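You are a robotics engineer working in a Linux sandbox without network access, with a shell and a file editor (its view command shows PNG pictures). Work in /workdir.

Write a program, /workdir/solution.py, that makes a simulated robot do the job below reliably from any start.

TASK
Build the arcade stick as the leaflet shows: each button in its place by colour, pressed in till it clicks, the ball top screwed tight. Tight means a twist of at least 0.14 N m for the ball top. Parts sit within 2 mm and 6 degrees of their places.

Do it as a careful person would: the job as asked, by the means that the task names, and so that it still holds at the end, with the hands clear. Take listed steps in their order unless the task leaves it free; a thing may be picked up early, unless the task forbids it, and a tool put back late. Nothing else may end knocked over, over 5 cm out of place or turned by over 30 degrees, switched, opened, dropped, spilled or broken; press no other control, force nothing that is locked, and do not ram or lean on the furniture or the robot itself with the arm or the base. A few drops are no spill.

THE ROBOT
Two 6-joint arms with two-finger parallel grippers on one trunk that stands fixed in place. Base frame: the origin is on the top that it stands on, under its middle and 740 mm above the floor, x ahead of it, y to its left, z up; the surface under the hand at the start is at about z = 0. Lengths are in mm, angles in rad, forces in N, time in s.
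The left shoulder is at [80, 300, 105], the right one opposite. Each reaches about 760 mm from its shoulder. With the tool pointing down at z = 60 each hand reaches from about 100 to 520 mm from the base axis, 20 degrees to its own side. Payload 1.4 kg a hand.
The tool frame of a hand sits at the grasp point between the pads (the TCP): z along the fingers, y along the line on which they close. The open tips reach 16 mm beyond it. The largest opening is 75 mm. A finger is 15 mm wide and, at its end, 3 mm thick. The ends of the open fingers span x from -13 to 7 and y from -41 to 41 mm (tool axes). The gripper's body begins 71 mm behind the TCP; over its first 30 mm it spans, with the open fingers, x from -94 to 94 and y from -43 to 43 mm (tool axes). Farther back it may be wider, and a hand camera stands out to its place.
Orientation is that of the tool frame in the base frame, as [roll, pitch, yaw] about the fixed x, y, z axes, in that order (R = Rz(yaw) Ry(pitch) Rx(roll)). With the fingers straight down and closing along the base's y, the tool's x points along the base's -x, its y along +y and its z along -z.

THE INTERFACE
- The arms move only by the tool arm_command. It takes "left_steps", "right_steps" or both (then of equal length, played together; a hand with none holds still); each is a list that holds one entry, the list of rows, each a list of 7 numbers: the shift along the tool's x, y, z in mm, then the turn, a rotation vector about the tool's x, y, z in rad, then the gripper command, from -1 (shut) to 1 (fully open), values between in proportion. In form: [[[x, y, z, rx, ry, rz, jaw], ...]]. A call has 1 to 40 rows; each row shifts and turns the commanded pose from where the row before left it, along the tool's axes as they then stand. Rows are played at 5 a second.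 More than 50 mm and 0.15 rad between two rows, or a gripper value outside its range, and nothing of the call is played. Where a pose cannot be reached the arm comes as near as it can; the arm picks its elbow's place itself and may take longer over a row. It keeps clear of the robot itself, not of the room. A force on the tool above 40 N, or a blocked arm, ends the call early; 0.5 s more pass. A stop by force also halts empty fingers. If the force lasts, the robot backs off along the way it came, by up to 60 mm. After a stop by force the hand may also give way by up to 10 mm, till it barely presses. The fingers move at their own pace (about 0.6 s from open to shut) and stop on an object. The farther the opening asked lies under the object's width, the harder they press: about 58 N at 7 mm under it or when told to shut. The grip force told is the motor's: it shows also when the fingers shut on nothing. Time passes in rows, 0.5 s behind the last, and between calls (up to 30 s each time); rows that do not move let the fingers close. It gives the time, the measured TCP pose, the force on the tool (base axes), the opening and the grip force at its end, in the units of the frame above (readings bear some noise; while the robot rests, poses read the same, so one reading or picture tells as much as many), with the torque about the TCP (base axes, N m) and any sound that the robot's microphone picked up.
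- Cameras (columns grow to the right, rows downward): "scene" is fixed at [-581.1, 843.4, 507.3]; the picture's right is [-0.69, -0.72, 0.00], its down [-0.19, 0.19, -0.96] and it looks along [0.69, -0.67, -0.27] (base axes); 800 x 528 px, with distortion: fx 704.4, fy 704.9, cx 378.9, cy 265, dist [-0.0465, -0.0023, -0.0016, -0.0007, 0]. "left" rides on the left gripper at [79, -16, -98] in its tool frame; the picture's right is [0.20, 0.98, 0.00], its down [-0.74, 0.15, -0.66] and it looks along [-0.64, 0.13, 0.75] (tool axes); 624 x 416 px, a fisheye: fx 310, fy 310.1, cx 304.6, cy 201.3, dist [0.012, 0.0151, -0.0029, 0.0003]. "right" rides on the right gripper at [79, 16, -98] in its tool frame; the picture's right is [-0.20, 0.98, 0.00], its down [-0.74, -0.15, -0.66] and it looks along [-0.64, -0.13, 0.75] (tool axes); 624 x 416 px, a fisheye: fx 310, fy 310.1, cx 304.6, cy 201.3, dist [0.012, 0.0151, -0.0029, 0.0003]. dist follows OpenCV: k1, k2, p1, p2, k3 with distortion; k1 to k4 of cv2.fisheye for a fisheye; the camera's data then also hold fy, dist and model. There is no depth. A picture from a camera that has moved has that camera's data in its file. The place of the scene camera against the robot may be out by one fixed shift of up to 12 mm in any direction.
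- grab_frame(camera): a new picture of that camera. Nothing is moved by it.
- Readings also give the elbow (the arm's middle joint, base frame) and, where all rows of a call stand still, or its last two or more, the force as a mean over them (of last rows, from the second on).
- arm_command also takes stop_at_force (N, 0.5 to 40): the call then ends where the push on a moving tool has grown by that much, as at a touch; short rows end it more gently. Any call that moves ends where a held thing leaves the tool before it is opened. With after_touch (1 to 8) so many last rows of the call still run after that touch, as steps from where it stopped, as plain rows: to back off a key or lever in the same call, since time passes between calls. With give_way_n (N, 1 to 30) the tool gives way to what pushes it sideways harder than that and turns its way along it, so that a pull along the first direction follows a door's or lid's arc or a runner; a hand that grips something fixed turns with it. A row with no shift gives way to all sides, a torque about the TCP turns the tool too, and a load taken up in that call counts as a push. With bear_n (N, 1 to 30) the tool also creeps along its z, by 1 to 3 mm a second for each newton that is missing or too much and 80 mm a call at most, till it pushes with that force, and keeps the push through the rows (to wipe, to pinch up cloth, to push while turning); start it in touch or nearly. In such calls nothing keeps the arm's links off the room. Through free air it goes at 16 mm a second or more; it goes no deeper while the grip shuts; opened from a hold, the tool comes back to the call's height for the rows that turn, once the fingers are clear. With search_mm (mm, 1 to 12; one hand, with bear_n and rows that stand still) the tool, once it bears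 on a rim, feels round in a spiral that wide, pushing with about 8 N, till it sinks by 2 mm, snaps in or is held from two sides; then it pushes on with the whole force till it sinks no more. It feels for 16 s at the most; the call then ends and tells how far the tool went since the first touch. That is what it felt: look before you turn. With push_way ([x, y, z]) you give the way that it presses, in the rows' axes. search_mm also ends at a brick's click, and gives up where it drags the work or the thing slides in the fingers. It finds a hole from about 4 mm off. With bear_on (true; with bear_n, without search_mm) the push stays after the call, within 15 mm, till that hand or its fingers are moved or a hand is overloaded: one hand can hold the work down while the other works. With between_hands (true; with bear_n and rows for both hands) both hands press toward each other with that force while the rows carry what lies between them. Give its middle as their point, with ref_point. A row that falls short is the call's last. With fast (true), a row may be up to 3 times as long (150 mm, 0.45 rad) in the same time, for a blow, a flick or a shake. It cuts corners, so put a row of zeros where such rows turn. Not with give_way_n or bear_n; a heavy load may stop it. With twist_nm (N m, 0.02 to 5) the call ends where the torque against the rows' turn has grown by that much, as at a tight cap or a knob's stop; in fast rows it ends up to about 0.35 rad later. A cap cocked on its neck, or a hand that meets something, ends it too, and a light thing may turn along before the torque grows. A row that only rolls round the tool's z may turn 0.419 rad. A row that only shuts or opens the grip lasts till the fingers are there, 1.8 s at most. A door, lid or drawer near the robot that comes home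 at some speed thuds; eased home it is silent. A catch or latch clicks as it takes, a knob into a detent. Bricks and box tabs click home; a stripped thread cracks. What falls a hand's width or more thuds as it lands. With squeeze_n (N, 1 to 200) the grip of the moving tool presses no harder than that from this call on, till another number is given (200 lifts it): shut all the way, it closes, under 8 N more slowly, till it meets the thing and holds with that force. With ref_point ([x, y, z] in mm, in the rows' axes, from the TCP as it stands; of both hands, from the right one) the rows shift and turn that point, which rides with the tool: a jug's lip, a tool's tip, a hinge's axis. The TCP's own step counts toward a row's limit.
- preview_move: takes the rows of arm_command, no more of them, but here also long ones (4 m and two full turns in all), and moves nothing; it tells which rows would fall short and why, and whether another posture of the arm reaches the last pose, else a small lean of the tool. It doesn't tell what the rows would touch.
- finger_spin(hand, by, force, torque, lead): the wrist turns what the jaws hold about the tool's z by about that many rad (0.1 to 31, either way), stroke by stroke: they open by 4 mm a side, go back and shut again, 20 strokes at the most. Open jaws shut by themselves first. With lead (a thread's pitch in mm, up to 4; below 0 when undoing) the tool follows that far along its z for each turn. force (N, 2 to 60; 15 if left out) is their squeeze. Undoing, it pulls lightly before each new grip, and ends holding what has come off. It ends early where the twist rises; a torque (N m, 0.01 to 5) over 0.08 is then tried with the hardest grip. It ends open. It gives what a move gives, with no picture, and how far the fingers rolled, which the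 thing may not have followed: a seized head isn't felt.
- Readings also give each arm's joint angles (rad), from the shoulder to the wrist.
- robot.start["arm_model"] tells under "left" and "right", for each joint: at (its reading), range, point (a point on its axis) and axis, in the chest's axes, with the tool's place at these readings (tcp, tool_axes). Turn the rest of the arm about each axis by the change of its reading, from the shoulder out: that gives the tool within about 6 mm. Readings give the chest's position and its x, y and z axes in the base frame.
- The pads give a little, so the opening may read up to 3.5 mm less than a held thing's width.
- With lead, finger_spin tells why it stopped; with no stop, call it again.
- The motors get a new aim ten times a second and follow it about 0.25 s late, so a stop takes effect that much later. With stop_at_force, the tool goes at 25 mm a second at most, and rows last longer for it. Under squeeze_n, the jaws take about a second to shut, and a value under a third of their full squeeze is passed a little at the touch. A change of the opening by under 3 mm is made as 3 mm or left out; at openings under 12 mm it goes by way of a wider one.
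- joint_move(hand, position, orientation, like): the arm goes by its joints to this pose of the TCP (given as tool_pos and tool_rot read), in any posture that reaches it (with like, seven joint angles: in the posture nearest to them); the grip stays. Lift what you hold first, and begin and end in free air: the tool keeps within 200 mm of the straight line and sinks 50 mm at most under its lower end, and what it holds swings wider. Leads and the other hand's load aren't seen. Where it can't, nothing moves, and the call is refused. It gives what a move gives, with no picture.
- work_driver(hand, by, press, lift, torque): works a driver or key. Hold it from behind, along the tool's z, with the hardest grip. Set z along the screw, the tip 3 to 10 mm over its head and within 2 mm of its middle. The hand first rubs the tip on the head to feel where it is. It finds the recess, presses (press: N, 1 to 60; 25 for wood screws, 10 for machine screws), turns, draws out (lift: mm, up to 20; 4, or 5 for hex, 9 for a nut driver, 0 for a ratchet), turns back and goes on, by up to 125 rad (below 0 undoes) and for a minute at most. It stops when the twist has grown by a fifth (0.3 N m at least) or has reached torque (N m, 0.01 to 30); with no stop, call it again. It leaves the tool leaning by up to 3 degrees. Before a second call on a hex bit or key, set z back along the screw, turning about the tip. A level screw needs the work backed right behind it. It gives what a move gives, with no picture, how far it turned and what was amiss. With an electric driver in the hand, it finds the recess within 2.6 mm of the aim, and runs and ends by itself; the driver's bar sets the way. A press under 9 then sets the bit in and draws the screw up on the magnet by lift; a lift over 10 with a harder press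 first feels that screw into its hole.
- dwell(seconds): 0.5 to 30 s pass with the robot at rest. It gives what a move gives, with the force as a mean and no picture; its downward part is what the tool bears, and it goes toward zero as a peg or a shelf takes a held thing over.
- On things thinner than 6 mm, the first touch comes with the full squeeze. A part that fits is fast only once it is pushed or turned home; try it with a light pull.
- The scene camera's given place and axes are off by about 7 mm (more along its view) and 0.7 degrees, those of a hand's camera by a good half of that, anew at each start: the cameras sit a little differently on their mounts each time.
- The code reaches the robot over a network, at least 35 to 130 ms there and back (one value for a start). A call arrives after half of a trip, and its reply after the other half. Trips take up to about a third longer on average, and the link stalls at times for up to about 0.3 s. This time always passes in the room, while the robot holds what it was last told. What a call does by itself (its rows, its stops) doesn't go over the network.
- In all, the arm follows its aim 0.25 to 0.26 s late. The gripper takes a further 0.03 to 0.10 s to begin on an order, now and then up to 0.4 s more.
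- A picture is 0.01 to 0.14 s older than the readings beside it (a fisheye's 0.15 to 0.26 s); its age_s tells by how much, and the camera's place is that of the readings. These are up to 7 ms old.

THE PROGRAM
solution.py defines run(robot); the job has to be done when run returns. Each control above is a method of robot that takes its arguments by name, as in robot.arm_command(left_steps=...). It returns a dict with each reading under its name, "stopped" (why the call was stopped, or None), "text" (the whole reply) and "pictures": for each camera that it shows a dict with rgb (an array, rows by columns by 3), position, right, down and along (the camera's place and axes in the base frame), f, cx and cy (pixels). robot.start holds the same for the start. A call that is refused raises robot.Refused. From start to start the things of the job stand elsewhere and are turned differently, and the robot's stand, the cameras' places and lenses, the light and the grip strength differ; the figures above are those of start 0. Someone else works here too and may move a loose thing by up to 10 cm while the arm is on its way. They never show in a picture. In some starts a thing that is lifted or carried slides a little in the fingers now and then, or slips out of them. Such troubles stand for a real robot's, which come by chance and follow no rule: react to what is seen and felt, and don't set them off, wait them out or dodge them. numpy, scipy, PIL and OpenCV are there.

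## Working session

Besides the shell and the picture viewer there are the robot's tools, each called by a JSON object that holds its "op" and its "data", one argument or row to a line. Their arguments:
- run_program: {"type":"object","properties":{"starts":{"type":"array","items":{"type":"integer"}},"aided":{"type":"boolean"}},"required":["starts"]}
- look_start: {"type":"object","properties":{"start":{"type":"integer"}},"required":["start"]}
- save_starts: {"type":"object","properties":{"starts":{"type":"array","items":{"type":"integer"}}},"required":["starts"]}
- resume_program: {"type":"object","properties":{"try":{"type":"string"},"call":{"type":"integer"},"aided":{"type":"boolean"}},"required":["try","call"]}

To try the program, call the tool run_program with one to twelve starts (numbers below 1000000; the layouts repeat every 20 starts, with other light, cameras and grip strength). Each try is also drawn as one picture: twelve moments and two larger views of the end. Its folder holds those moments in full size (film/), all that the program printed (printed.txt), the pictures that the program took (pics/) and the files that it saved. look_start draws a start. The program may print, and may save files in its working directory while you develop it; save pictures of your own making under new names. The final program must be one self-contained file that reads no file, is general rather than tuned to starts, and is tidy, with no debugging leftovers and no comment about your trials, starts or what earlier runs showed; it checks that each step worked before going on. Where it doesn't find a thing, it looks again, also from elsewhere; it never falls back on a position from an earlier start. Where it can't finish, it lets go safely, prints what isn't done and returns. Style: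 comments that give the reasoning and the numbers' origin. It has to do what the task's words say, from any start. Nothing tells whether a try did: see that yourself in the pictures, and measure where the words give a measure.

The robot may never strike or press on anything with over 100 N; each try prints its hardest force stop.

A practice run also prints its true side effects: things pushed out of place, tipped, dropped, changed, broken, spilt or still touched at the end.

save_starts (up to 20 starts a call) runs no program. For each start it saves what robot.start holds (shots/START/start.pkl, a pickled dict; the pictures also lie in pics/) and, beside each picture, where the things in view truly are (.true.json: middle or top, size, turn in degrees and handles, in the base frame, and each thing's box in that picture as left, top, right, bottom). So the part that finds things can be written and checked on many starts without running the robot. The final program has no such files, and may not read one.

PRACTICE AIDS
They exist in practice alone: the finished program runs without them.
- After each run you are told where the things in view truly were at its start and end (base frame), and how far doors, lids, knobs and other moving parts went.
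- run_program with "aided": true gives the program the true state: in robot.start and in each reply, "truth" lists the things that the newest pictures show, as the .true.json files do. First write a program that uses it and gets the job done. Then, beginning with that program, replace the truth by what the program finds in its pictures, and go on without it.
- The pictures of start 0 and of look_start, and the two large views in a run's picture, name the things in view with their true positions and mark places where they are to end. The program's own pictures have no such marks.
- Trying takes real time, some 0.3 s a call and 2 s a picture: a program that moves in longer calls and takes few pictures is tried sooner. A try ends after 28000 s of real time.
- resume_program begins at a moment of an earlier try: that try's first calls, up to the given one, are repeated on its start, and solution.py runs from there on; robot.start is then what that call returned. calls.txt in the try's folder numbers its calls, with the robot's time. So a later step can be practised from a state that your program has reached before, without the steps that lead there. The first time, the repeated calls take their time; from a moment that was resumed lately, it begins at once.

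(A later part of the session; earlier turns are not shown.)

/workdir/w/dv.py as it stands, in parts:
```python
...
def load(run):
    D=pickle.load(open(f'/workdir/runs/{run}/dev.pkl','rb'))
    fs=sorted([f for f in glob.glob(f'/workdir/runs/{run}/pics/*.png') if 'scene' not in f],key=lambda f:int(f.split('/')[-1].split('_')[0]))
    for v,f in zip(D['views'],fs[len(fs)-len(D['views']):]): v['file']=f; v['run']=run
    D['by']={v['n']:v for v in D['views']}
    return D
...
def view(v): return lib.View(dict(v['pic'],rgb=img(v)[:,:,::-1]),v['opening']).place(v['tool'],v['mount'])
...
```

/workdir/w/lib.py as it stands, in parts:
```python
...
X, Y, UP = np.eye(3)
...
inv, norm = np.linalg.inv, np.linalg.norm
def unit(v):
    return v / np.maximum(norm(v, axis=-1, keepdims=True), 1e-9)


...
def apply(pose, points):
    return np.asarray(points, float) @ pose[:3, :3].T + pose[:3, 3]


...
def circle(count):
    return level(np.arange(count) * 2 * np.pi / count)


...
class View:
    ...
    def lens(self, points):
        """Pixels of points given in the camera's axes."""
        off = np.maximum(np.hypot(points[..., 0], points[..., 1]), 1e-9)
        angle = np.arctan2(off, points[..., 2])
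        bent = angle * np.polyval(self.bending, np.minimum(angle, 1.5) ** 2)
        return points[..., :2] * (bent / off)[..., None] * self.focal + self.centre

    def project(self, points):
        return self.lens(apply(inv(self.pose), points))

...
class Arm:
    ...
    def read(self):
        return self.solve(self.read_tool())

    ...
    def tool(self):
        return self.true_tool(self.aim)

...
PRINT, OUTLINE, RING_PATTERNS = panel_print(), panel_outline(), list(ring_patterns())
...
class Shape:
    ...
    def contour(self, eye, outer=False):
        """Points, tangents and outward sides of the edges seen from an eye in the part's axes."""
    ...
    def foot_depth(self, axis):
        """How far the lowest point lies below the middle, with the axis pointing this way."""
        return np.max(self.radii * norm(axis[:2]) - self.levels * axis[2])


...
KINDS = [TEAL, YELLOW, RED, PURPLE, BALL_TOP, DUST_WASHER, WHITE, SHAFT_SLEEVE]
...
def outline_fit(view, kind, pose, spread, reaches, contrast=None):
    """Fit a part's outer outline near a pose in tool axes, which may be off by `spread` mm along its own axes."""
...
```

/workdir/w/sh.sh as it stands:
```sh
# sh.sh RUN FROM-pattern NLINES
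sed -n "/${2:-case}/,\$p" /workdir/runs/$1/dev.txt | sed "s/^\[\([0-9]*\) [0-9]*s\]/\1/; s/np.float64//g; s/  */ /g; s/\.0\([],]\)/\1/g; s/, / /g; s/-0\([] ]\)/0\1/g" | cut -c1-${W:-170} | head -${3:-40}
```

```bash
cd /workdir; for s in 0 2; do echo "--- $s"; W=135 sh w/sh.sh 014_start$s "===== dust" 45 | egrep -v "meas (white|shaft)" | awk '/===== ball/{exit} {print}' | head -42; done
```

```text
--- 0
400 ===== dust washer None t 622.2
400 travel L [240 208 56] pitch 0.31 roll -0.04 j6 -0.3 slack 0.68
402 meas dust v402 d161 True 1.54 [242 205 12] tilt 0/0 err [-0.6 -0.3 0.2]
402 travel L [239 208 53] pitch 0.30 roll 0.00 j6 -0.3 slack 0.66
404 meas dust v404 d158 True 1.55 [242 205 12] tilt 0/0 err [-0.7 0 0.2]
406 meas dust v406 d137 True 1.58 [242 205 12] tilt 1/0 err [-1 -0.7 -0.2]
409 grip 37.0 moved [0.1 0 0.3] 0.86 [-1.6 0 9.7] [-0.29 0 -0.96] F [-1.2 0.1 -1.6]
409 insert
409 travel L [341 76 111] pitch 0.30 roll 0.00 j6 -0.1 slack 0.55
411 loc 0.86 foot [-0.3 -0.1 10.8] slid [0.2 0.1 -0.3] tilt 0/0 err [-0.3 -0.1 -0.4] Fz 1.0
413 loc 0.78 foot [0 0.4 4.3] slid [0 0.1 -0.1] tilt 1/0 err [-0.7 -0.3 0.1] Fz -1.2
414 wo 0.3 [-3. 88. 31.] 0
415 wo 7.0 [-3. 87. 23.] 32
416 wo -1.2 [-4. 88. 39.] 33
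417 loc 0.23 foot [-0.2 -0.2 2.6] slid [-0.4 0 0.1] tilt 2/33 err [-0.2 -0.2 -0.6] Fz -1.2
419 loc 0.23 foot [1 0.6 6.7] slid [1.2 -0.1 -0.7] tilt 2/31 err [1.6 -0.1 -1.5] Fz 0.1
421 loc 0.17 foot [-0.2 0 4.7] slid [0.9 -0.1 -0.9] tilt 1/31 err [1.2 0 -1.5] Fz 1.2
422 wo 0.7 [-5. 88. 31.] 31
423 wo 8.8 [-3. 87. 23.] 31
424 wo 0.2 [-4. 87. 40.] 32
425 loc 0.16 foot [3 -0.1 2.3] slid [1.7 -0.1 -1.8] tilt 2/32 err [1.6 -0.1 -1.9] Fz 0.2
427 loc 0.24 foot [-1.6 -0.2 6.5] slid [2.3 -0.1 -1.6] tilt 2/33 err [2.7 -0.2 -1.7] Fz 0.6
429 loc 0.18 foot [-1.3 0.2 5.6] slid [0.9 -0.1 -1] tilt 4/31 err [1.5 0.2 -1.6] Fz 0.9
431 loc 0.24 foot [-3.3 -0.5 8.3] slid [-2.3 0.1 2.1] tilt 7/34 err [-1.8 -0.6 2.1] Fz 0.0
433 loc 0.16 foot [1.4 0.9 3.7] slid [-1.2 0.1 0.8] tilt 4/27 err [-0.8 0.2 0.5] Fz -0.5
435 loc 0.17 foot [2.9 -0.6 3.3] slid [1.5 -0.1 -1.8] tilt 5/31 err [1.4 -0.5 -1.9] Fz 0.4
437 loc 0.23 foot [-5 -0.1 8.8] slid [-2.3 0.1 2.3] tilt 11/37 err [-2 -0.1 1.6] Fz 0.7
439 wo 0.4 [-2. 86. 27.] 26
440 wo 5.3 [-2. 87. 23.] 40
441 wo -1.3 [-2. 86. 42.] 40
441 TROUBLE in insert it does not pass the sleeve
441 recover
441 set_down
441 travel L [240 205 61] pitch 0.42 roll -0.00 j6 0.2 slack 0.61
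446 meas dust v446 d154 True 1.62 [236 208 13] tilt 0/0 err [-2.3 1.2 0.9]
446 travel L [339 77 129] pitch 0.30 roll 0.00 j6 -0.1 slack 0.49
448 in_place False [-110. 222. -44.]
448 travel L [232 209 53] pitch 0.20 roll 0.00 j6 0.2 slack 0.65
450 meas dust v450 d161 True 1.64 [237 208 12] tilt 0/0 err [-0.6 1 0.4]
452 meas dust v452 d140 True 1.52 [240 207 11] tilt 1/0 err [1.5 1.2 -1.3]
455 grip 36.7 moved [-1.3 0 3] 0.92 [-3.3 0 7.9] [-0.21 -0.07 -0.97] F [-0.7 0.3 -0.8]
455 insert
--- 2
391 ===== dust washer None t 560.8
391 travel L [251 207 58] pitch -0.10 roll -0.02 j6 -0.3 slack 0.40
393 meas dust v393 d164 True 1.60 [251 208 13] tilt 1/0 err [-1.7 0.1 1.1]
393 travel L [247 210 53] pitch 0.20 roll 0.00 j6 -0.1 slack 0.66
395 meas dust v395 d153 True 1.58 [251 208 12] tilt 0/0 err [-0.9 0.3 0.4]
397 meas dust v397 d134 True 1.51 [252 207 10] tilt 2/0 err [0 -0.4 -1.8]
400 grip 36.0 moved [-0.8 0 1.5] 0.89 [-2.1 0 9.6] [-0.19 -0.01 -0.98] F [-0.2 -0.3 -1.1]
400 insert
400 travel L [350 77 111] pitch 0.19 roll -0.01 j6 0.1 slack 0.38
402 loc 0.92 foot [-1.1 -3 10.9] slid [0.7 0.1 -0.7] tilt 1/1 err [1.9 -0.1 -1.3] Fz 1.0
404 loc 0.90 foot [1.1 -0.1 6.3] slid [-0.2 0 0.1] tilt 1/1 err [1.1 -0.1 0.1] Fz 0.6
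406 loc 0.85 foot [-0.7 1.1 4.2] slid [0.1 0.1 -0.2] tilt 1/1 err [1.1 -0.2 -1] Fz 0.4
408 loc 0.90 foot [0.4 -0.8 6.1] slid [0.2 0.1 -0.3] tilt 1/1 err [1.3 -0.3 -1.1] Fz -1.0
410 loc 0.81 foot [-0.8 1.1 4.2] slid [0.2 0.2 -0.3] tilt 0/0 err [1 -0.2 -1] Fz 0.2
412 loc 0.84 foot [-0.1 0.4 5.1] slid [0.2 0.1 -0.3] tilt 0/1 err [1.3 0.1 -1.1] Fz 0.5
413 wo 0.8 [-4. 89. 30.] 1
414 wo 6.1 [-4. 88. 22.] 19
415 wo 1.6 [-3. 87. 40.] 19
416 loc 0.32 foot [-6 0.1 8.4] slid [-6.2 0.4 5.2] tilt 7/19 err [-7.3 0.5 4.2] Fz 1.6
418 loc 0.40 foot [1.6 -0.1 5.3] slid [-4 0.3 3.7] tilt 3/13 err [-5.6 0.4 2.1] Fz 0.7
420 loc 0.32 foot [-0.1 -0.2 5] slid [-4.6 0.3 3.2] tilt 8/11 err [-6 -0.1 1.8] Fz 0.6
421 wo 12.5 [ 1. 84. 34.] 14
422 wo 0.8 [11. 76. 21.] 29
423 wo 4.0 [11. 76. 19.] 29
425 travel L [347 79 129] pitch 0.30 roll 0.00 j6 0.1 slack 0.46
427 in_place False [15. 74. 1.]
427 recover
440 travel L [347 79 129] pitch 0.30 roll 0.00 j6 0.1 slack 0.46
442 in_place False [15. 74. 1.]
442 SEARCH
518 TROUBLE in fetch none is to be seen where a hand can take it
518 recover
530 SEARCH
605 TROUBLE in fetch none is to be seen where a hand can take it
605 recover
617 SEARCH
692 TROUBLE in fetch none is to be seen where a hand can take it
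692 recover
704 SEARCH
779 TROUBLE in fetch none is to be seen where a hand can take it
779 recover
791 SEARCH
```

```bash
cd /workdir && for s in 3 5 10; do echo "--- $s"; W=135 sh w/sh.sh 014_start$s "===== ball" 145 | egrep -v "meas|arm_command|travel" | head -42; done; for s in 0 4 7 9; do grep tight runs/014_start$s/dev.txt; done
```

```text
--- 3
395 ===== ball top None t 576.9
404 grip 32.3 moved [0.2 -0.1 0.3] 0.99 [-1.2 -0.1 5.2] [-0.2 0 -0.98] F [0.3 -0.1 -1.4]
404 insert
406 loc 0.74 foot [2.2 1.7 7.5] slid [0 -0.2 -0.8] tilt 3/0 err [3 -1.6 -2.1] Fz 1.4
408 loc 0.82 foot [-1.5 1.1 5.9] slid [0 -0.2 -0.5] tilt 2/3 err [1.7 -0.7 -1.6] Fz 0.1
410 loc 0.73 foot [0.2 0.1 3.6] slid [0 -0.2 -0.7] tilt 1/1 err [1.9 -1.5 -1.9] Fz 1.5
412 loc 0.80 foot [0.3 -0.1 -3.5] slid [0.1 -0.1 -1] tilt 0/1 err [0.9 -0.7 -2] Fz 0.0
413 screw
416 ball None 0.37 [-4. 88. 49.] Mz 
416 TROUBLE in screw the ball has left the shaft
416 recover
431 ball 49.1 0.88 [-4. 88. 49.] Mz 
431 in_place True [-4. 88. 49.]
431 screw
433 ball 49.2 0.44 [-4. 88. 49.] Mz 
459 ball 46.6 0.77 [-4. 88. 47.] Mz 5 9 7 3 7 7
484 ball 44.9 0.88 [-4. 88. 45.] Mz 11 6 5 6 8 6
509 ball 43.2 0.87 [-4. 88. 44.] Mz 8 5 10 8 6 6
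526 ball 42.2 0.78 [-4. 88. 43.] Mz 7 6 8 -24!@22
532 tight 17@21 29@17 52@15 4@15
533 END 869.6
--- 5
368 ===== ball top None t 575.5
377 grip 33.0 moved [0 0 0] 0.21 [-1.2 0 3.3] [-0.3 0 -0.96] F [-2.3 2.2 -1.5]
377 insert
379 loc 0.19 foot [-0.9 -0.3 13.3] slid [0 0.1 0.5] tilt 0/1 err [3.5 0 3.8] Fz -0.9
381 loc 0.26 foot [1.2 0.3 5.2] slid [0 0.5 0.1] tilt 0/1 err [3.5 0.4 2.7] Fz 0.6
383 loc 0.31 foot [-0.4 0.3 3.9] slid [0 0.9 0] tilt 0/1 err [3.2 0 2.4] Fz 0.3
385 loc 0.26 foot [0.1 0.1 1.9] slid [0 0.5 -0.2] tilt 1/1 err [3 0.6 2.4] Fz 16.6
387 loc 0.21 foot [0.7 -0.2 3.8] slid [0 0.2 0.2] tilt 0/1 err [2.9 -0.2 3.3] Fz -0.4
389 loc 0.16 foot [-2.9 0.9 4.5] slid [0 0.5 -0.6] tilt 1/1 err [3.6 -0.1 3] Fz -0.1
391 loc 0.19 foot [-1.6 -0.9 6.2] slid [0 0.2 0.2] tilt 0/1 err [3.6 -0.3 2.7] Fz 0.7
393 loc 0.23 foot [-1.3 -0.6 4.1] slid [0 -0.3 -0.7] tilt 0/1 err [3.2 -0.4 2.6] Fz 1.1
395 loc 0.18 foot [-1.1 0.3 2.2] slid [0 0.5 0.2] tilt 1/1 err [3.2 0.5 2.7] Fz 16.1
397 loc 0.22 foot [0.3 0.3 2.8] slid [0 0.3 -0.8] tilt 0/1 err [2.9 -0.5 2.3] Fz -0.8
399 loc 0.26 foot [-0.5 0.3 6.4] slid [0 0.5 0.4] tilt 0/1 err [3.2 0.1 2.9] Fz 0.1
401 loc 0.26 foot [1.3 0.2 5] slid [0 0.6 -0.2] tilt 0/1 err [3.5 0.4 2.5] Fz 0.5
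403 loc 0.25 foot [3.5 0.5 -0.5] slid [0 0.7 0.2] tilt 1/0 err [3.3 0.5 3] Fz 9.8
405 loc 0.21 foot [3.8 -0.1 0.8] slid [0 0.1 -0.4] tilt 0/0 err [3.7 -0.1 2.3] Fz -1.1
407 loc 0.22 foot [-4.9 0.5 8.5] slid [0 0.4 -1] tilt 0/0 err [3.2 0.4 2] Fz 0.5
409 loc 0.21 foot [-3.1 -0.6 5.3] slid [0 0 -0.6] tilt 0/1 err [3.6 -0.2 2.8] Fz 0.9
411 loc 0.17 foot [-3.4 -0.2 4.4] slid [0 -0.1 0.1] tilt 0/0 err [3.3 0.1 2.9] Fz -0.4
413 loc 0.29 foot [-2.2 0.3 1.6] slid [0 0.6 -0.6] tilt 1/1 err [3.4 0.1 2.1] Fz 16.3
415 loc 0.20 foot [-1.4 0 3.4] slid [0 0.2 -0.6] tilt 0/0 err [3 0.2 1.9] Fz -1.7
417 loc 0.25 foot [1.2 0.3 5.4] slid [0 0.7 -0.3] tilt 0/1 err [3.6 0.5 2.9] Fz 0.0
419 loc 0.23 foot [3.1 -0.1 5.8] slid [0 -0.2 -0.5] tilt 0/0 err [3.1 -0.1 2.3] Fz 0.7
421 loc 0.20 foot [3.4 0.1 -0.5] slid [0 0.3 0.1] tilt 0/0 err [3.3 0.1 3] Fz 11.1
423 loc 0.21 foot [4.4 0.5 2.3] slid [0 0.6 -0.5] tilt 0/0 err [3.6 -0.1 2.8] Fz -2.0
425 loc 0.24 foot [-2 -1.6 7.7] slid [0 0.9 -0.1] tilt 0/0 err [3.7 0.6 3.2] Fz -0.6
427 loc 0.21 foot [-0.6 -1.8 4.7] slid [0 0.6 0] tilt 0/0 err [2.9 0.2 3.2] Fz 0.5
429 loc 0.21 foot [0.6 -1.7 4.3] slid [0 0 -0.5] tilt 0/0 err [3.2 -0.4 2.8] Fz 1.0
431 loc 0.22 foot [1.1 -1.6 1.7] slid [0 0 -0.4] tilt 1/1 err [3.5 -0.3 2.2] Fz 15.8
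433 loc 0.24 foot [1.7 -1.1 4] slid [0 0.5 -0.5] tilt 1/1 err [3.3 -0.3 2.5] Fz -1.0
435 loc 0.25 foot [-1.4 1.6 5.1] slid [0 0.2 -0.8] tilt 1/1 err [3.3 -0.3 2.6] Fz -1.0
437 loc 0.28 foot [-0.3 0.6 5.2] slid [0 -0.3 -0.5] tilt 0/0 err [3.8 -0.6 2.7] Fz 0.7
439 loc 0.20 foot [0.3 1.4 5.6] slid [0 -0.7 -0.4] tilt 0/1 err [3 -1.5 3.1] Fz 0.3
441 loc 0.31 foot [0.7 2.3 2.3] slid [0 0.5 -0.1] tilt 1/1 err [2.8 0.2 2.8] Fz 17.3
443 loc 0.19 foot [1.8 1.4 4.1] slid [0 -0.2 -0.5] tilt 0/1 err [3.2 -1.2 2.6] Fz -1.2
445 loc 0.23 foot [-6.6 0.7 6.6] slid [0 0.9 0] tilt 0/0 err [2.9 0.3 3.1] Fz -0.3
447 loc 0.23 foot [-4.3 -0.2 4.9] slid [0 0.2 -0.7] tilt 0/0 err [2.9 -0.7 2.4] Fz -0.3
449 loc 0.24 foot [-3 0 1.9] slid [0 0.6 -0.1] tilt 1/1 err [3.5 0.3 3.4] Fz 16.4
451 loc 0.20 foot [-3 -0.3 3.3] slid [0 0.3 -0.2] tilt 0/1 err [3.6 0.1 2.8] Fz -0.8
453 loc 0.12 foot [3.7 -0.4 6.2] slid [0 0.1 -0.3] tilt 0/0 err [3.7 -0.4 2.7] Fz 0.4
455 loc 0.21 foot [3.8 -0.1 5.3] slid [0 0.5 -0.1] tilt 0/0 err [3 -0.6 2.8] Fz 0.7
--- 10
508 ===== ball top None t 797.8
516 grip 32.8 moved [2.6 -0.1 0.4] 0.73 [-3.9 -0.1 6.2] [-0.39 0 -0.92] F [0.2 -0.1 -1.1]
516 insert
518 loc 0.95 foot [-0.3 1.4 9.2] slid [-0.1 -0.2 0] tilt 0/1 err [1.8 -0.6 -1.3] Fz 0.9
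520 loc 0.96 foot [-0.9 -1.1 4.2] slid [-0.1 -0.2 0.1] tilt 2/0 err [2.3 -1.6 -1.3] Fz 0.5
522 loc 0.89 foot [0.3 0 6.6] slid [-0.1 -0.3 0] tilt 1/2 err [2.4 -1.9 -0.9] Fz -2.0
524 loc 0.97 foot [0.1 0.9 -2.6] slid [-0.1 -0.3 0.1] tilt 2/2 err [1.8 -0.7 -2.1] Fz 4.8
525 screw
528 ball None 0.34 [-10. 89. 51.] Mz 
528 TROUBLE in screw the ball has left the shaft
528 recover
543 ball 45.6 0.52 [-10. 89. 51.] Mz 
543 in_place True [-10. 89. 51.]
543 screw
545 ball 46.1 0.45 [-10. 89. 51.] Mz 
571 ball None 0.14 [ 23. 187. -35.] Mz 3 12 11 16 11 14
571 TROUBLE in screw the ball has left the shaft
571 recover
586 ball None 0.19 [ 23. 187. -35.] Mz 
586 in_place False [ 23. 187. -35.]
595 grip 32.8 moved [-0.6 0.1 0.1] 0.8 [-1.6 0.1 6.1] [-0.3 0 -0.96] F [-0.6 0.2 -1.9]
595 insert
597 loc 0.75 foot [-1.6 1.1 11.5] slid [0.1 -0.1 -0.2] tilt 0/0 err [-0.6 -0.6 0] Fz 0.2
599 loc 0.93 foot [0.5 0.2 4.5] slid [0 0 -0.2] tilt 0/0 err [-0.3 -0.3 0] Fz -0.1
601 loc 0.88 foot [-0.3 -0.2 -3.8] slid [0 -0.1 -0.2] tilt 0/0 err [-0.2 -0.2 -0.3] Fz 6.0
602 screw
604 ball 48.8 0.99 [-4. 88. 49.] Mz 
630 ball 46.7 0.89 [-4. 88. 47.] Mz 4 -2 3 6 4 0
[591 1162s]   tight 21@-129 24@-132 39@-134 7@-134
[489 931s]   tight 25@-40 24@-44 55@-45 1@-45
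[527 1087s]   tight 34@-134 3@-134
[499 1008s]   tight 27@-110 25@-113 28@-116 34@-120 -1@-119
```

```bash
cd /workdir/w && cat > pv.py <<'EOF'
"""pv.py run:n ... : panel fit + held part outline as logged"""
import sys; from dv import *; from lib import *
ims=[]; C={}
for a in sys.argv[1:]:
    run,n=a.split(':'); D=C.setdefault(run,None) or load(run); C[run]=D; v=D['by'][int(n)]; V=view(v); im=img(v)
    R=[r for r in D['rec'] if r['what']=='locate' and r['n']==int(n)]
    if R:
        r=R[0]; kind=[k for k in KINDS if k.name==r['kind']][0]
        for q in V.project(apply(r['case'],np.vstack([PRINT[0],OUTLINE[0]]))): cv2.circle(im,tuple(np.round(q).astype(int)),0,(0,0,255),-1)
        P=inv(v['mount'])@r['held']
        for q in V.lens(apply(P,kind.shape.contour(inv(P)[:3,3],True)[0])): cv2.circle(im,tuple(np.round(q).astype(int)),0,(0,255,0),-1)
    cv2.putText(im,a,(5,410),0,.5,(255,255,255)); ims.append(im)
while len(ims)%2: ims.append(0*ims[0])
cv2.imwrite('o.png',np.vstack([np.hstack(ims[i:i+2]) for i in range(0,len(ims),2)]))
EOF
python3 pv.py 014_start3:406 014_start5:379 014_start10:522 014_start3:416; cd ..; W=135 sh w/sh.sh 014_start5 "===== ball" 9; grep -h " wo " runs/014_start{3,4,5,7,9,10}/dev.txt | sed 's/  */ /g' | tr '\n' ';'
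```

```text
368 ===== ball top None t 575.5
368 meas ball v139 d195 True 1.69 [371 -107 20] tilt 3/0 err [0 -1.2 -0.7]
368 travel L [371 -104 56] pitch 0.30 roll 0.00 j6 -0.4 slack 0.08
370 meas ball v370 d156 True 1.85 [372 -108 20] tilt 2/0 err [2.7 0 -1.4]
370 travel L [371 -105 56] pitch 0.30 roll 0.00 j6 -0.4 slack 0.05
372 meas ball v372 d155 True 1.83 [372 -108 20] tilt 4/0 err [2.4 0.1 -0.9]
374 meas ball v374 d134 True 1.78 [371 -107 21] tilt 2/0 err [1.4 -0.2 -0.2]
377 grip 33.0 moved [0 0 0] 0.21 [-1.2 0 3.3] [-0.3 0 -0.96] F [-2.3 2.2 -1.5]
377 insert
[389 697s] wo 0.2 [-5. 88. 30.] 2;[390 704s] wo -0.1 [-5. 88. 18.] 2;[391 705s] wo 0.8 [-5. 88. 16.] 2;[364 648s] wo 0.6 [-5. 88. 28.] 0;[365 656s] wo 0.4 [-4. 88. 18.] 11;[366 657s] wo 0.7 [-4. 89. 15.] 11;[362 682s] wo 1.2 [-5. 88. 29.] 0;[363 691s] wo 1.2 [-5. 89. 17.] 0;[364 692s] wo 0.4 [-5. 89. 13.] 0;[392 725s] wo 0.7 [-4. 89. 26.] 0;[393 735s] wo 12.3 [-2. 86. 25.] 7;[394 737s] wo -0.4 [-2. 87. 40.] 8;[404 753s] wo 0.4 [-6. 89. 27.] 1;[405 762s] wo 0.2 [-4. 89. 17.] 1;[406 764s] wo 1.4 [-5. 89. 13.] 1;[367 667s] wo -0.5 [-5. 89. 30.] 0;[368 677s] wo 10.5 [-1. 87. 25.] 6;[369 678s] wo -0.3 [-1. 86. 41.] 6;[375 685s] wo 0.4 [-4. 88. 30.] 0;[376 695s] wo 0.7 [-3. 88. 18.] 0;[377 697s] wo 0.8 [-4. 89. 15.] 0;[494 895s] wo 0.4 [-5. 89. 27.] 1;[495 907s] wo 11.6 [-3. 87. 25.] 13;[496 908s] wo 0.1 [-4. 88. 42.] 14;[502 917s] wo 0.5 [-5. 89. 30.] 0;[503 928s] wo 0.6 [-4. 88. 19.] 1;[504 929s] wo 1.0 [-5. 89. 16.] 1;
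```

View /workdir/w/o.png

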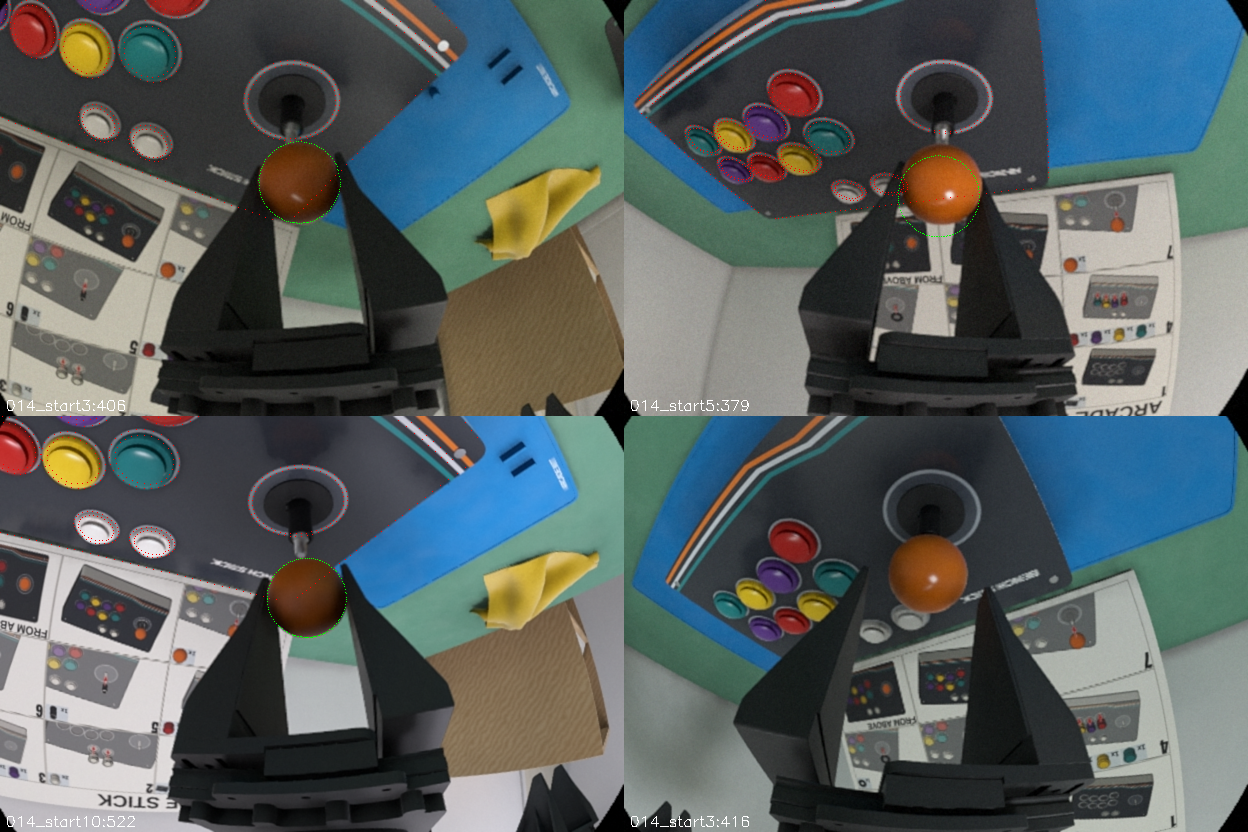

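```bash
cd /workdir/w && cat > st.py <<'EOF'
"""per step summary: number of locates, median share, median err"""
import sys,glob,pickle,re,numpy as np
for d in sorted(glob.glob(f'/workdir/runs/{sys.argv[1]}_*')):
    L=open(d+'/dev.txt').read().replace('np.float64','').split('=====')[1:]; out=[]
    for b in L:
        name=b.split()[0][:3]; R=re.findall(r'loc (\S+) foot .* err \[(.*)\] Fz',b); g=re.findall(r'moved \[.*?\] (\S+)',b)
        if not R: out.append(name+':-'); continue
        sh=np.median([float(r[0]) for r in R]); e=np.median([[float(x) for x in r[1].split(',')] for r in R],0)
        bad=len(R)>7 or np.abs(e).max()>1.9 or 'TROUBLE' in b or sh<.45
        if bad or len(sys.argv)>2: out.append(f"{name}{b.split()[2][0]}:n{len(R)} g{'/'.join(g)} s{sh:.2f} e{e[0]:.1f},{e[1]:.1f},{e[2]:.1f}"+' T'*b.count('TROUBLE'))
    print(d.split('_')[-1],' | '.join(out))
EOF
python3 st.py 014; cd ..; grep -B9 -A2 TROUBLE runs/014_start4/dev.txt | sed 's/np.float64//g' | cut -c1-150;  grep -m1 -B12 -A2 TROUBLE runs/014_start10/dev.txt | sed 's/np.float64//g' | cut -c1-170
```

```text
start0 whi0:n4 g0.81 s0.45 e-0.6,-0.1,1.2 | whi1:n3 g0.59 s0.35 e2.1,-0.6,-1.8 | pur5:n13 g0.41 s0.60 e4.0,0.9,-3.2 | tea9:n5 g0.54/0.35 s0.68 e-0.7,0.2,-3.2 | shaN:n3 g0.49 s0.49 e0.6,-0.5,5.8 | dusN:n15 g0.86/0.92 s0.23 e0.6,-0.1,-0.4 T
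start10 whi0:n3 g0.51/0.59 s0.40 e-0.7,0.0,1.1 | whi1:n8 g0.75/0.98 s0.65 e-0.2,0.2,0.6 T | red6:n4 g0.61 s0.74 e1.8,-0.3,-1.9 | tea9:n11 g0.49 s0.53 e4.4,-0.3,-3.8 | shaN:n4 g0.67 s0.60 e0.5,-0.3,4.8 | balN:n7 g0.73/0.8 s0.93 e1.8,-0.6,-0.9 T T
start2 pur5:n25 g0.6 s0.59 e3.7,0.5,-2.8 | tea9:n8 g0.66 s0.55 e1.0,0.3,-1.6 | dusN:n9 g0.89 s0.84 e1.1,-0.1,-1.0 T T T T T T T T T
start3 whi1:n3 g0.76 s0.42 e-1.0,0.0,1.7 | red4:n3 g0.5 s0.62 e-2.3,-0.3,1.4 | pur5:n14 g0.63 s0.63 e3.0,0.1,-2.0 | pur7:n8 g0.67 s0.66 e1.1,-0.2,-0.9 | balN:n4 g0.99 s0.77 e1.8,-1.1,-1.9 T
start4 whi1:n4 g0.69 s0.43 e0.6,-0.1,-0.4 | red4:n5 g0.9 s0.78 e-0.6,0.0,0.5 T
start5 pur7:n3 g0.7 s0.68 e2.0,0.1,-0.7 | balN:n41 g0.21 s0.22 e3.3,-0.1,2.7 T
start7 whi1:n3 g0.83 s0.43 e-0.9,-0.4,0.8 | dusN:n9 g0.95 s0.85 e0.7,-0.2,-0.6
start9 whi0:n8 g0.48 s0.46 e-3.3,0.3,3.5 | tea9:n8 g0.69 s0.55 e0.2,-0.1,0.0
[155 256s]  travel R [306.0, 44.0, 86.0] pitch 0.30 roll 0.00 j6 0.1 slack 0.59
[158 259s]    > arm_command {} [309.8, 56.2, 84.9] F [-0.6, -0.6, 14.9] M [-0.11, 0.02, 0.01] w 0.0 42.5 ['heard: snap'] 
[159 260s]  pressed
[159 260s] ===== red button 4 t 246.9
[159 260s]  meas red b v8 d355 True 1.14 [245.0, 315.0, 24.0] tilt 20/0 err [2.1, 3.8, 3.5]
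[159 260s]  meas red b v135 d277 True 1.37 [378.0, -108.0, 20.0] tilt 0/0 err [1.4, -1.1, 0.1]
[159 260s]  travel R [374.0, -109.0, 68.0] pitch 0.20 roll 0.00 j6 -0.3 slack 0.59
[161 264s]  meas red b v161 d166 True 1.66 [376.0, -108.0, 21.0] tilt 0/0 err [-0.3, -0.9, 0.8]
[163 267s]  meas red b v163 d143 False 0.25 [376.0, -108.0, 21.0] tilt 97/0 err [36.4, 47.2, 0.8]
[166 269s] TROUBLE in pick_up the jaws stand at 0 mm
[166 269s]   recover
[179 285s]  meas red b v171 d343 True 1.34 [354.0, -162.0, 23.0] tilt 12/0 err [-0.4, -2.0, 2.9]
[118 207s]  meas white v118 d147 False 0.67 [152.0, 1.0, 12.0] tilt 82/86 err [1.9, 1.2, -0.6]
[121 211s]  grip 25.0 moved [0.2, -0.0, -2.5] 0.75 [-10.3, -0.0, 16.7] [0.72, -0.0, -0.7] F [0.0, 0.5, -0.9]
[121 211s]   insert
[121 211s]  travel R [428.0, -31.0, 102.0] pitch -0.80 roll -0.00 j6 -1.6 slack 0.41
[123 220s]   loc 0.96 foot [-0.0, -0.8, 13.7] slid [-0.1, -0.7, -0.1] tilt 0/2 err [-0.9, -0.6, -3.2] Fz 0.0
[125 223s]   loc 0.98 foot [-0.7, 0.1, 5.5] slid [-0.1, -0.7, -0.2] tilt 0/2 err [-0.9, -0.9, -3.3] Fz 1.7
[127 226s]   loc 0.96 foot [-0.4, 1.1, -3.9] slid [-0.1, -0.7, -0.2] tilt 1/2 err [-0.7, -0.8, -3.7] Fz 4.7
[130 231s]  travel R [420.0, -31.0, 91.0] pitch 0.30 roll 0.00 j6 -0.1 slack 0.42
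[132 237s]  in_place True [ 60. -16.   9.]
[132 237s]  travel R [421.0, -30.0, 87.0] pitch 0.30 roll 0.00 j6 -0.1 slack 0.43
[137 249s]    > arm_command {} [412.8, -30.3, 93.2] F [-3.2, -2.4, 13.0] M [-0.04, 0.02, -0.01] w 2.3 56.4 ['stops so far: 1, the hardest at 46 N', 'stopped in row 2 (rig
[138 250s]    > arm_command {} [411.7, -31.8, 85.3] F [-4.0, -4.1, 28.0] M [-0.07, 0.08, 0.0] w 2.3 57.4 ['stops so far: 1, the hardest at 46 N'] 
[138 250s] TROUBLE in slide the right arm stopped: stopped in row 2 (right hand): the force on the tool passed its limit at 46 N (the readings are from after the stop); t
[138 250s]   recover
[139 253s]    > arm_command {} [139.7, -18.7, 246.6] F [-0.2, 1.0, 0.6] M [-0.01, 0.03, 0.03] w 2.3 56.7 ['stops so far: 1, the hardest at 46 N'] 
```

```bash
cd /workdir; for a in "0 purple.button.5" "2 purple.button.5" "10 teal.button.9" "9 white.button.0" "0 shaft.sleeve" "0 teal.button.9"; do set -- $a; W=125 sh w/sh.sh 014_start$1 "===== $2" 40 | awk '/ loc /{n++} n<2{print}' | tail -7 | grep -v insert; echo; done
```

```text
190 travel L [482 243 66] pitch 0.38 roll -0.02 j6 -0.1 slack 0.76
192 meas purpl v192 d160 True 1.57 [485 240 19] tilt 0/0 err [-0.8 0 -0.8]
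194 meas purpl v194 d144 True 1.18 [487 241 16] tilt 1/0 err [1.1 0.7 -3.8]
197 grip 31.9 moved [1.4 0.1 0.1] 0.41 [-0.8 0.1 20.2] [-0.39 0 -0.92] F [0.5 0.6 -1.4]
197 travel L [353 -115 102] pitch 0.40 roll -0.00 j6 -0.1 slack 0.26
199 loc 0.60 foot [-0.4 -1 6.4] slid [-0.1 0.9 0.2] tilt 1/1 err [4.4 0.9 -3.4] Fz 0.6

192 travel L [489 276 65] pitch 0.40 roll 0.00 j6 0.0 slack 0.78
194 meas purpl v194 d154 True 1.42 [492 276 19] tilt 0/0 err [-1 0.6 -1.1]
196 meas purpl v196 d140 True 0.90 [495 278 17] tilt 1/0 err [2.1 2.2 -3.3]
199 grip 31.6 moved [1.1 0.1 0.3] 0.6 [-2 0.1 19.6] [-0.39 0 -0.92] F [-0.8 0.7 -1.2]
199 travel L [363 -112 100] pitch 0.40 roll 0.00 j6 -0.1 slack 0.23
201 loc 0.66 foot [2.3 3.6 11.5] slid [0 0.7 0] tilt 0/0 err [3.9 0.2 -2.4] Fz -0.7

419 > arm_command {} [471 167.5 55.8] F [-1.4 1.1 0.5] M [-0.01 0.01 0.01] w 47.6 0.0 ['stops so far: 1 the hardest at 46 N']
420 meas teal v420 d154 True 1.39 [478 168 18] tilt 9/0 err [1.7 -0.6 -2.1]
420 travel L [474 170 66] pitch 0.25 roll -0.06 j6 0.6 slack 0.49
421 > arm_command {} [464.9 168 64.7] F [-0.8 0.6 0.3] M [0.01 0.02 0.02] w 47.6 0.0 ['stops so far: 1 the hardest at 46 N'] 
422 meas teal v422 d167 True 1.26 [481 171 16] tilt 3/0 err [5.1 0.8 -4.1]
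423 > arm_command {} [465.2 169 31.1] F [0.3 0.5 0.1] M [-0.05 -0.02 -0.01] w 47.6 0.1 ['stops so far: 1 the hardest at 46 N'
424 meas teal v424 d141 False 0.89 [481 171 16] tilt 0/0 err [5.1 0.9 -4.1]

61 travel R [421 -282 69] pitch 0.30 roll 0.00 j6 -0.0 slack 0.69
63 meas white v63 d170 True 1.63 [425 -282 21] tilt 1/0 err [-1.4 0 1.2]
65 meas white v65 d148 False 1.20 [425 -282 21] tilt 1/0 err [-1.4 0 1.2]
68 grip 25.5 moved [-1 0.1 -0.1] 0.48 [1.3 0.1 16.3] [-0.3 0 -0.96] F [0.3 -0.4 -0.8]
68 travel R [406 9 99] pitch 0.30 roll -0.00 j6 0.1 slack 0.36
70 loc 0.50 foot [0.2 -0.1 8.2] slid [0 0.2 -0.1] tilt 0/1 err [-3.3 0.6 3.3] Fz 1.4

382 travel L [182 154 46] pitch 0.77 roll 0.00 j6 1.3 slack 0.47
384 meas shaft v384 d150 True 1.67 [193 155 7] tilt 92/90 err [-0.7 -0.1 1.2]
386 meas shaft v386 d134 True 1.27 [186 154 6] tilt 92/90 err [-8.2 -0.9 0.4]
389 grip 11.6 moved [-0.3 0 -1.2] 0.49 [1.3 0 9.7] [0.71 0 -0.7] F [0.6 -0.1 -1]
389 travel L [347 79 120] pitch -0.79 roll 0.00 j6 1.2 slack 0.18
391 loc 0.38 foot [-1.8 -1.5 10.3] slid [-0.6 -0.3 -0.1] tilt 0/1 err [0.8 -0.1 5.9] Fz -0.5

356 travel L [159 25 52] pitch 0.65 roll -0.00 j6 -1.0 slack 0.82
358 meas teal v358 d157 True 0.94 [148 12 15] tilt 89/85 err [1.9 -1.6 -0.6]
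360 meas teal v360 d145 False 0.74 [148 12 15] tilt 105/85 err [2 -1.5 -0.6]
363 grip 31.6 moved [0.1 0 -2.9] 0.35 [-12.3 0 15.2] [0.78 0 -0.62] F [-0.2 -0.1 -1.2]
363 travel L [312 -124 102] pitch -0.90 roll -0.00 j6 -1.5 slack 0.25
365 loc 0.68 foot [-0.4 0.1 8.5] slid [1 0.7 0.3] tilt 0/5 err [-1.3 0.2 -3.3] Fz 0.3
```

```bash
cd /workdir/w && cat > ds.py <<'EOF'
"""dataset of locate records (first two of each hold), cached"""
import glob,pickle,os; from dv import *; from lib import *
def data(pat='014'):
    out=[]
    for d in sorted(glob.glob(f'/workdir/runs/{pat}_*')):
        run=d.split('/')[-1]; D=load(run); last=None; k=0
        picks=[v for v in D['views'] if 'pick_up' in v['where']]
        for r in D['rec']:
            if r['what']!='locate' or r['true'] is None: continue
            k=k+1 if last is not None and np.allclose(last,r['taken']) else 0; last=r['taken']
            out.append(dict(r,run=run,k=k,v=D['by'][r['n']],K=[x for x in KINDS if x.name==r['kind']][0],case0=D['case'],pick=[v for v in picks if v['n']<r['n']][-1]))
    return out
def ax(T): a=unit(np.r_[-T[:2,0],0]); return np.array([a,np.cross(UP,a),UP])
EOF
cat > f1.py <<'EOF'
from ds import *
R={}
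for r in data():
    if r['k']!=1: continue
    V=view(r['v']); B=ax(inv(r['case'])@V.tool)
    f=outline_fit(V,r['K'],r['taken'],(6,0.5,6),(10,8,6,4,3,2,2))
    e0=B@(r['part'][:3,3]-r['true']); e=B@((inv(r['case'])@V.tool@f.held)[:3,3]-r['true'])
    s=B@unit(r['part'][:3,3]-(inv(r['case'])@V.pose)[:3,3])
    R.setdefault(r['kind'][:3],[]).append(f"{r['run'][9:]}:{r['n']} {e0@s:.1f}>{e@s:.1f}({f.share*10:.0f})")
for k,v in R.items(): print(k,' '.join(v))
EOF
python3 f1.py
```

```text
whi 0:71 -1.4>-2.0(4) 0:98 2.5>-3.8(6) 10:87 -1.2>-2.3(5) 10:125 3.5>4.0(10) 10:181 -0.6>4.1(10) 2:73 -0.4>-0.2(7) 2:98 -0.9>-2.6(6) 3:73 -1.0>-0.4(6) 3:102 -1.7>-2.4(4) 4:71 -0.6>0.0(5) 4:96 0.6>-1.0(5) 5:72 1.2>0.5(6) 5:99 -1.4>-6.4(6) 7:75 -0.0>0.6(6) 7:133 -1.0>-3.7(5) 9:72 -5.3>-1.6(6) 9:107 -0.4>-0.0(6)
tea 0:123 -0.9>-0.9(9) 0:367 3.8>2.1(6) 10:214 -0.3>-0.8(8) 10:431 6.1>4.0(5) 2:129 0.7>-0.6(8) 2:348 1.5>-2.4(6) 3:127 -1.0>-1.5(8) 3:341 -0.1>4.5(6) 4:121 -0.1>-0.3(8) 4:319 0.4>-0.6(7) 5:125 1.8>-0.2(9) 5:309 -0.9>-0.2(7) 7:156 -1.6>-1.0(7) 7:343 -0.3>0.2(6) 9:131 -0.2>0.1(8) 9:313 -0.4>3.1(7)
yel 0:150 0.1>-0.5(8) 0:302 0.1>0.8(6) 10:237 0.1>-0.3(8) 10:379 0.2>-2.0(7) 2:154 0.2>-0.8(8) 2:323 -0.3>1.0(7) 3:152 -0.4>-0.2(9) 3:314 1.1>0.5(7) 4:146 -1.8>-0.9(9) 4:293 -1.3>-0.4(9) 5:148 0.3>-0.1(8) 5:284 -0.6>0.9(6) 7:179 -1.0>-1.8(8) 7:316 -0.1>-1.1(7) 9:156 -0.7>-1.4(9) 9:288 0.1>-1.8(8)
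red 0:173 0.3>-0.3(8) 0:246 -0.5>-0.6(9) 10:266 1.3>0.1(8) 10:325 3.2>4.4(7) 2:179 1.2>-3.7(8) 2:272 -0.4>1.6(7) 3:175 -3.2>-0.6(8) 3:246 -0.1>2.2(7) 4:192 -0.3>-0.3(8) 4:245 1.8>-1.5(8) 5:172 -0.9>-0.7(8) 5:237 -0.8>-0.7(8) 7:204 1.1>-2.2(7) 7:258 -0.7>-0.4(9) 9:180 -0.1>-6.4(7) 9:235 -0.4>0.8(8)
pur 0:201 5.1>0.7(7) 0:276 -0.3>-1.5(7) 10:297 0.0>-1.0(7) 10:350 -0.0>-1.4(7) 2:203 4.5>3.9(7) 2:298 0.1>-2.4(7) 3:199 3.6>4.2(6) 3:280 1.7>-0.0(7) 4:221 1.6>0.2(7) 4:269 0.2>-0.7(9) 5:212 -0.6>-1.0(8) 5:261 1.8>-0.1(8) 7:233 -1.0>-1.9(8) 7:287 -0.6>-0.5(8) 9:205 2.2>-3.5(7) 9:262 1.6>4.3(6)
sha 0:393 -5.4>-1.4(7) 10:471 -4.2>-1.7(7) 2:382 0.9>1.6(7) 3:367 0.7>0.7(7) 4:345 0.5>2.0(7) 5:333 2.3>2.5(6) 7:367 1.6>1.5(6) 9:348 -0.1>1.8(7)
dus 0:413 -0.6>-0.5(8) 0:459 0.6>0.7(8) 10:491 1.1>1.1(9) 2:404 0.8>0.8(9) 3:388 1.1>1.2(9) 4:363 -0.0>0.0(9) 5:355 1.3>2.4(8) 7:387 1.0>1.1(8) 9:366 0.5>1.0(9)
bal 0:482 0.5>0.5(9) 10:520 2.8>1.5(10) 10:599 -0.3>-0.1(9) 3:408 2.4>1.6(8) 4:385 1.8>0.9(10) 5:381 1.4>-6.4(4) 7:422 1.6>1.2(10) 9:393 0.5>1.3(10)
```

```bash
cd /workdir/w && cat > f2.py <<'EOF'
# panel-fit tilt against the arm's model, and floor-only pre-grasp error
from ds import *
R={}
for r in data():
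    if r['k']!=1: continue
    V=r['v']; B=ax(V['tool']); n=B@r['case'][:3,2]
    R.setdefault((r['run'][9:],V['h'][0]),[]).append(f"{r['kind'][:1]}{n[0]*1000:.0f},{n[1]*1000:.0f}")
for k,v in R.items(): print(*k,' '.join(v))
for d in sorted(glob.glob('/workdir/runs/014_*')):
    D=load(d.split('/')[-1]); o=[]
    for r in D['rec']:
        v=D['by'][r['n']]
        if r['what']=='measure' and r['true'] is not None and v['where'][-1]=='fetch' and r['kind']==v['tag'][0] and r['n']+3 in D['by'] and 'pick_up' in D['by'][r['n']+3]['where']:
            eye=(v['tool']@v['mount'])[:3,3]; p=r['raw'][:3,3]; K=[x for x in KINDS if x.name==r['kind']][0]
            o.append(f"{r['kind'][0]}{v['h'][0].upper()}{p[2]-r['true'][2]-56:.1f}/{r['floor']+K.shape.foot_depth(r['raw'][:3,2])-r['true'][2]-56:.1f}")
    print(d[-2:],' '.join(o))
EOF
python3 f2.py
```

```text
0 l w2,0 t-0,-2 r-1,-0 p-6,-2 t-4,1 s-5,-10 d-1,-2 d-3,-2
0 r w-1,-1 y-1,-1 r-0,-1 p-1,-1 y-0,-1 b-3,-1
10 l w-0,2 t-1,-2 r-1,-1 p-2,-1 t-6,-1 s-4,-7 d-2,-2 b-3,-2
10 r w-6,4 w-6,0 y-0,-0 p5,-1 r2,-1 y2,-1 b-21,30
2 l w-2,-1 t2,0 r-2,1 p-3,1 t-3,1 s-6,-1 d-2,-1
2 r w0,-0 y0,-1 r-2,-1 p-1,-1 y1,-0
3 l w-2,-1 t-2,-1 r-2,-0 p-3,-1 t-3,1 s-5,-3
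3 r w1,-3 y-0,-2 r-2,-4 p-3,-2 y-3,-3 d-3,-3 b-18,9
4 l w-0,-1 t-2,-1 p-4,-1 r1,-0 p-1,0 y-2,0 t-5,2 s-2,-1 d-2,-2 b-1,-1
4 r w2,2 y1,0 r-0,-0
5 r w2,1 y-4,2 r-3,3 p-0,2 y-3,1
5 l w-4,-1 t-3,-1 r-3,1 p-1,-0 t-5,1 s-4,-1 d-2,-2 b-0,-1
7 l w-2,-1 t-3,-1 r-4,1 p-1,-2 t-2,1 s-5,-2 d-3,2
7 r w-1,-6 y-1,-1 p1,-1 r-3,-0 y0,-2 b-2,-2
9 r w1,-0 y-0,-0 r2,1 p1,-0 y0,0 b-3,1
9 l w0,0 t0,-3 p-3,1 r1,-0 t2,0 s-4,-3 d-2,-3
t0 wL-0.4/0.2 wR-1.9/0.6 tL1.2/0.2 yR1.2/0.4 rL0.0/0.3 pL-3.8/-3.6 rR0.1/0.3 pR0.0/1.6 yR0.1/-0.2 tL-0.3/-0.9 tL2.7/2.6 sL0.4/0.8 dL-0.2/-0.0 dL-1.3/0.0 bR-1.2/0.5
10 wR0.1/-0.2 wL-0.4/0.4 wR-0.6/0.4 wR-0.5/-0.3 tL-0.9/0.6 yR0.2/0.2 rL-0.8/0.3 pR0.3/0.5 rR0.1/0.3 pL-5.8/-1.1 yR0.6/0.4 tL-0.4/0.2 sL0.1/0.7 dL-0.1/-0.1 bR-2.1/0.5 bL-2.9/0.5
t2 wL0.3/0.2 wR-1.1/0.5 tL-2.0/0.4 yR0.4/0.2 rL-0.2/1.5 pL-3.3/-3.6 rR0.5/0.4 pR0.1/1.7 yR2.5/0.4 tL1.2/0.3 sL-1.4/-0.2 dL-1.8/0.4
t3 wL0.3/0.2 wR0.8/0.2 tL-0.4/0.2 yR-0.0/0.3 rL-0.9/0.2 pL-2.2/0.2 rR0.7/0.2 pR-0.4/-0.0 yR2.0/0.3 tL-0.9/0.3 sL-1.0/-0.3 dR-0.6/-0.1 bR-2.7/0.5
t4 wL1.4/0.3 wR-0.1/0.7 tL1.1/0.2 yR3.1/0.3 rR0.2/0.4 pL-0.2/-3.8 rL-0.2/0.3 pL-0.1/0.3 yL-0.0/0.3 tL-0.2/-3.7 sL-0.9/-0.3 dL-1.1/0.3 bL-2.5/0.5
t5 wR-0.9/0.5 wL0.1/0.3 tL0.5/0.2 yR1.2/0.4 rR-0.1/0.2 pR0.8/0.4 rL2.4/0.2 pL-0.7/-3.3 yR1.1/0.3 tL0.9/0.3 sL-0.5/-0.3 dL-2.0/-0.0 bL-0.2/0.5
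t7 wL0.3/0.2 wR0.4/0.2 tL-0.6/0.4 yR-0.3/0.3 rL1.2/0.3 pR-0.3/0.2 rR1.6/0.8 pL-0.9/0.3 yR1.0/0.1 tL0.4/0.2 sL-2.3/-0.2 dL-1.1/0.1 bR-1.4/0.5
t9 wR-1.7/0.4 wL0.8/0.2 tL0.7/0.3 yR-0.8/0.5 rR-1.3/0.2 pL-0.8/0.5 rL0.0/0.3 pR-1.8/1.0 yR-0.4/0.4 tL-0.4/0.4 sL-1.4/-0.3 dL-0.7/0.1 bR-1.5/0.5
```

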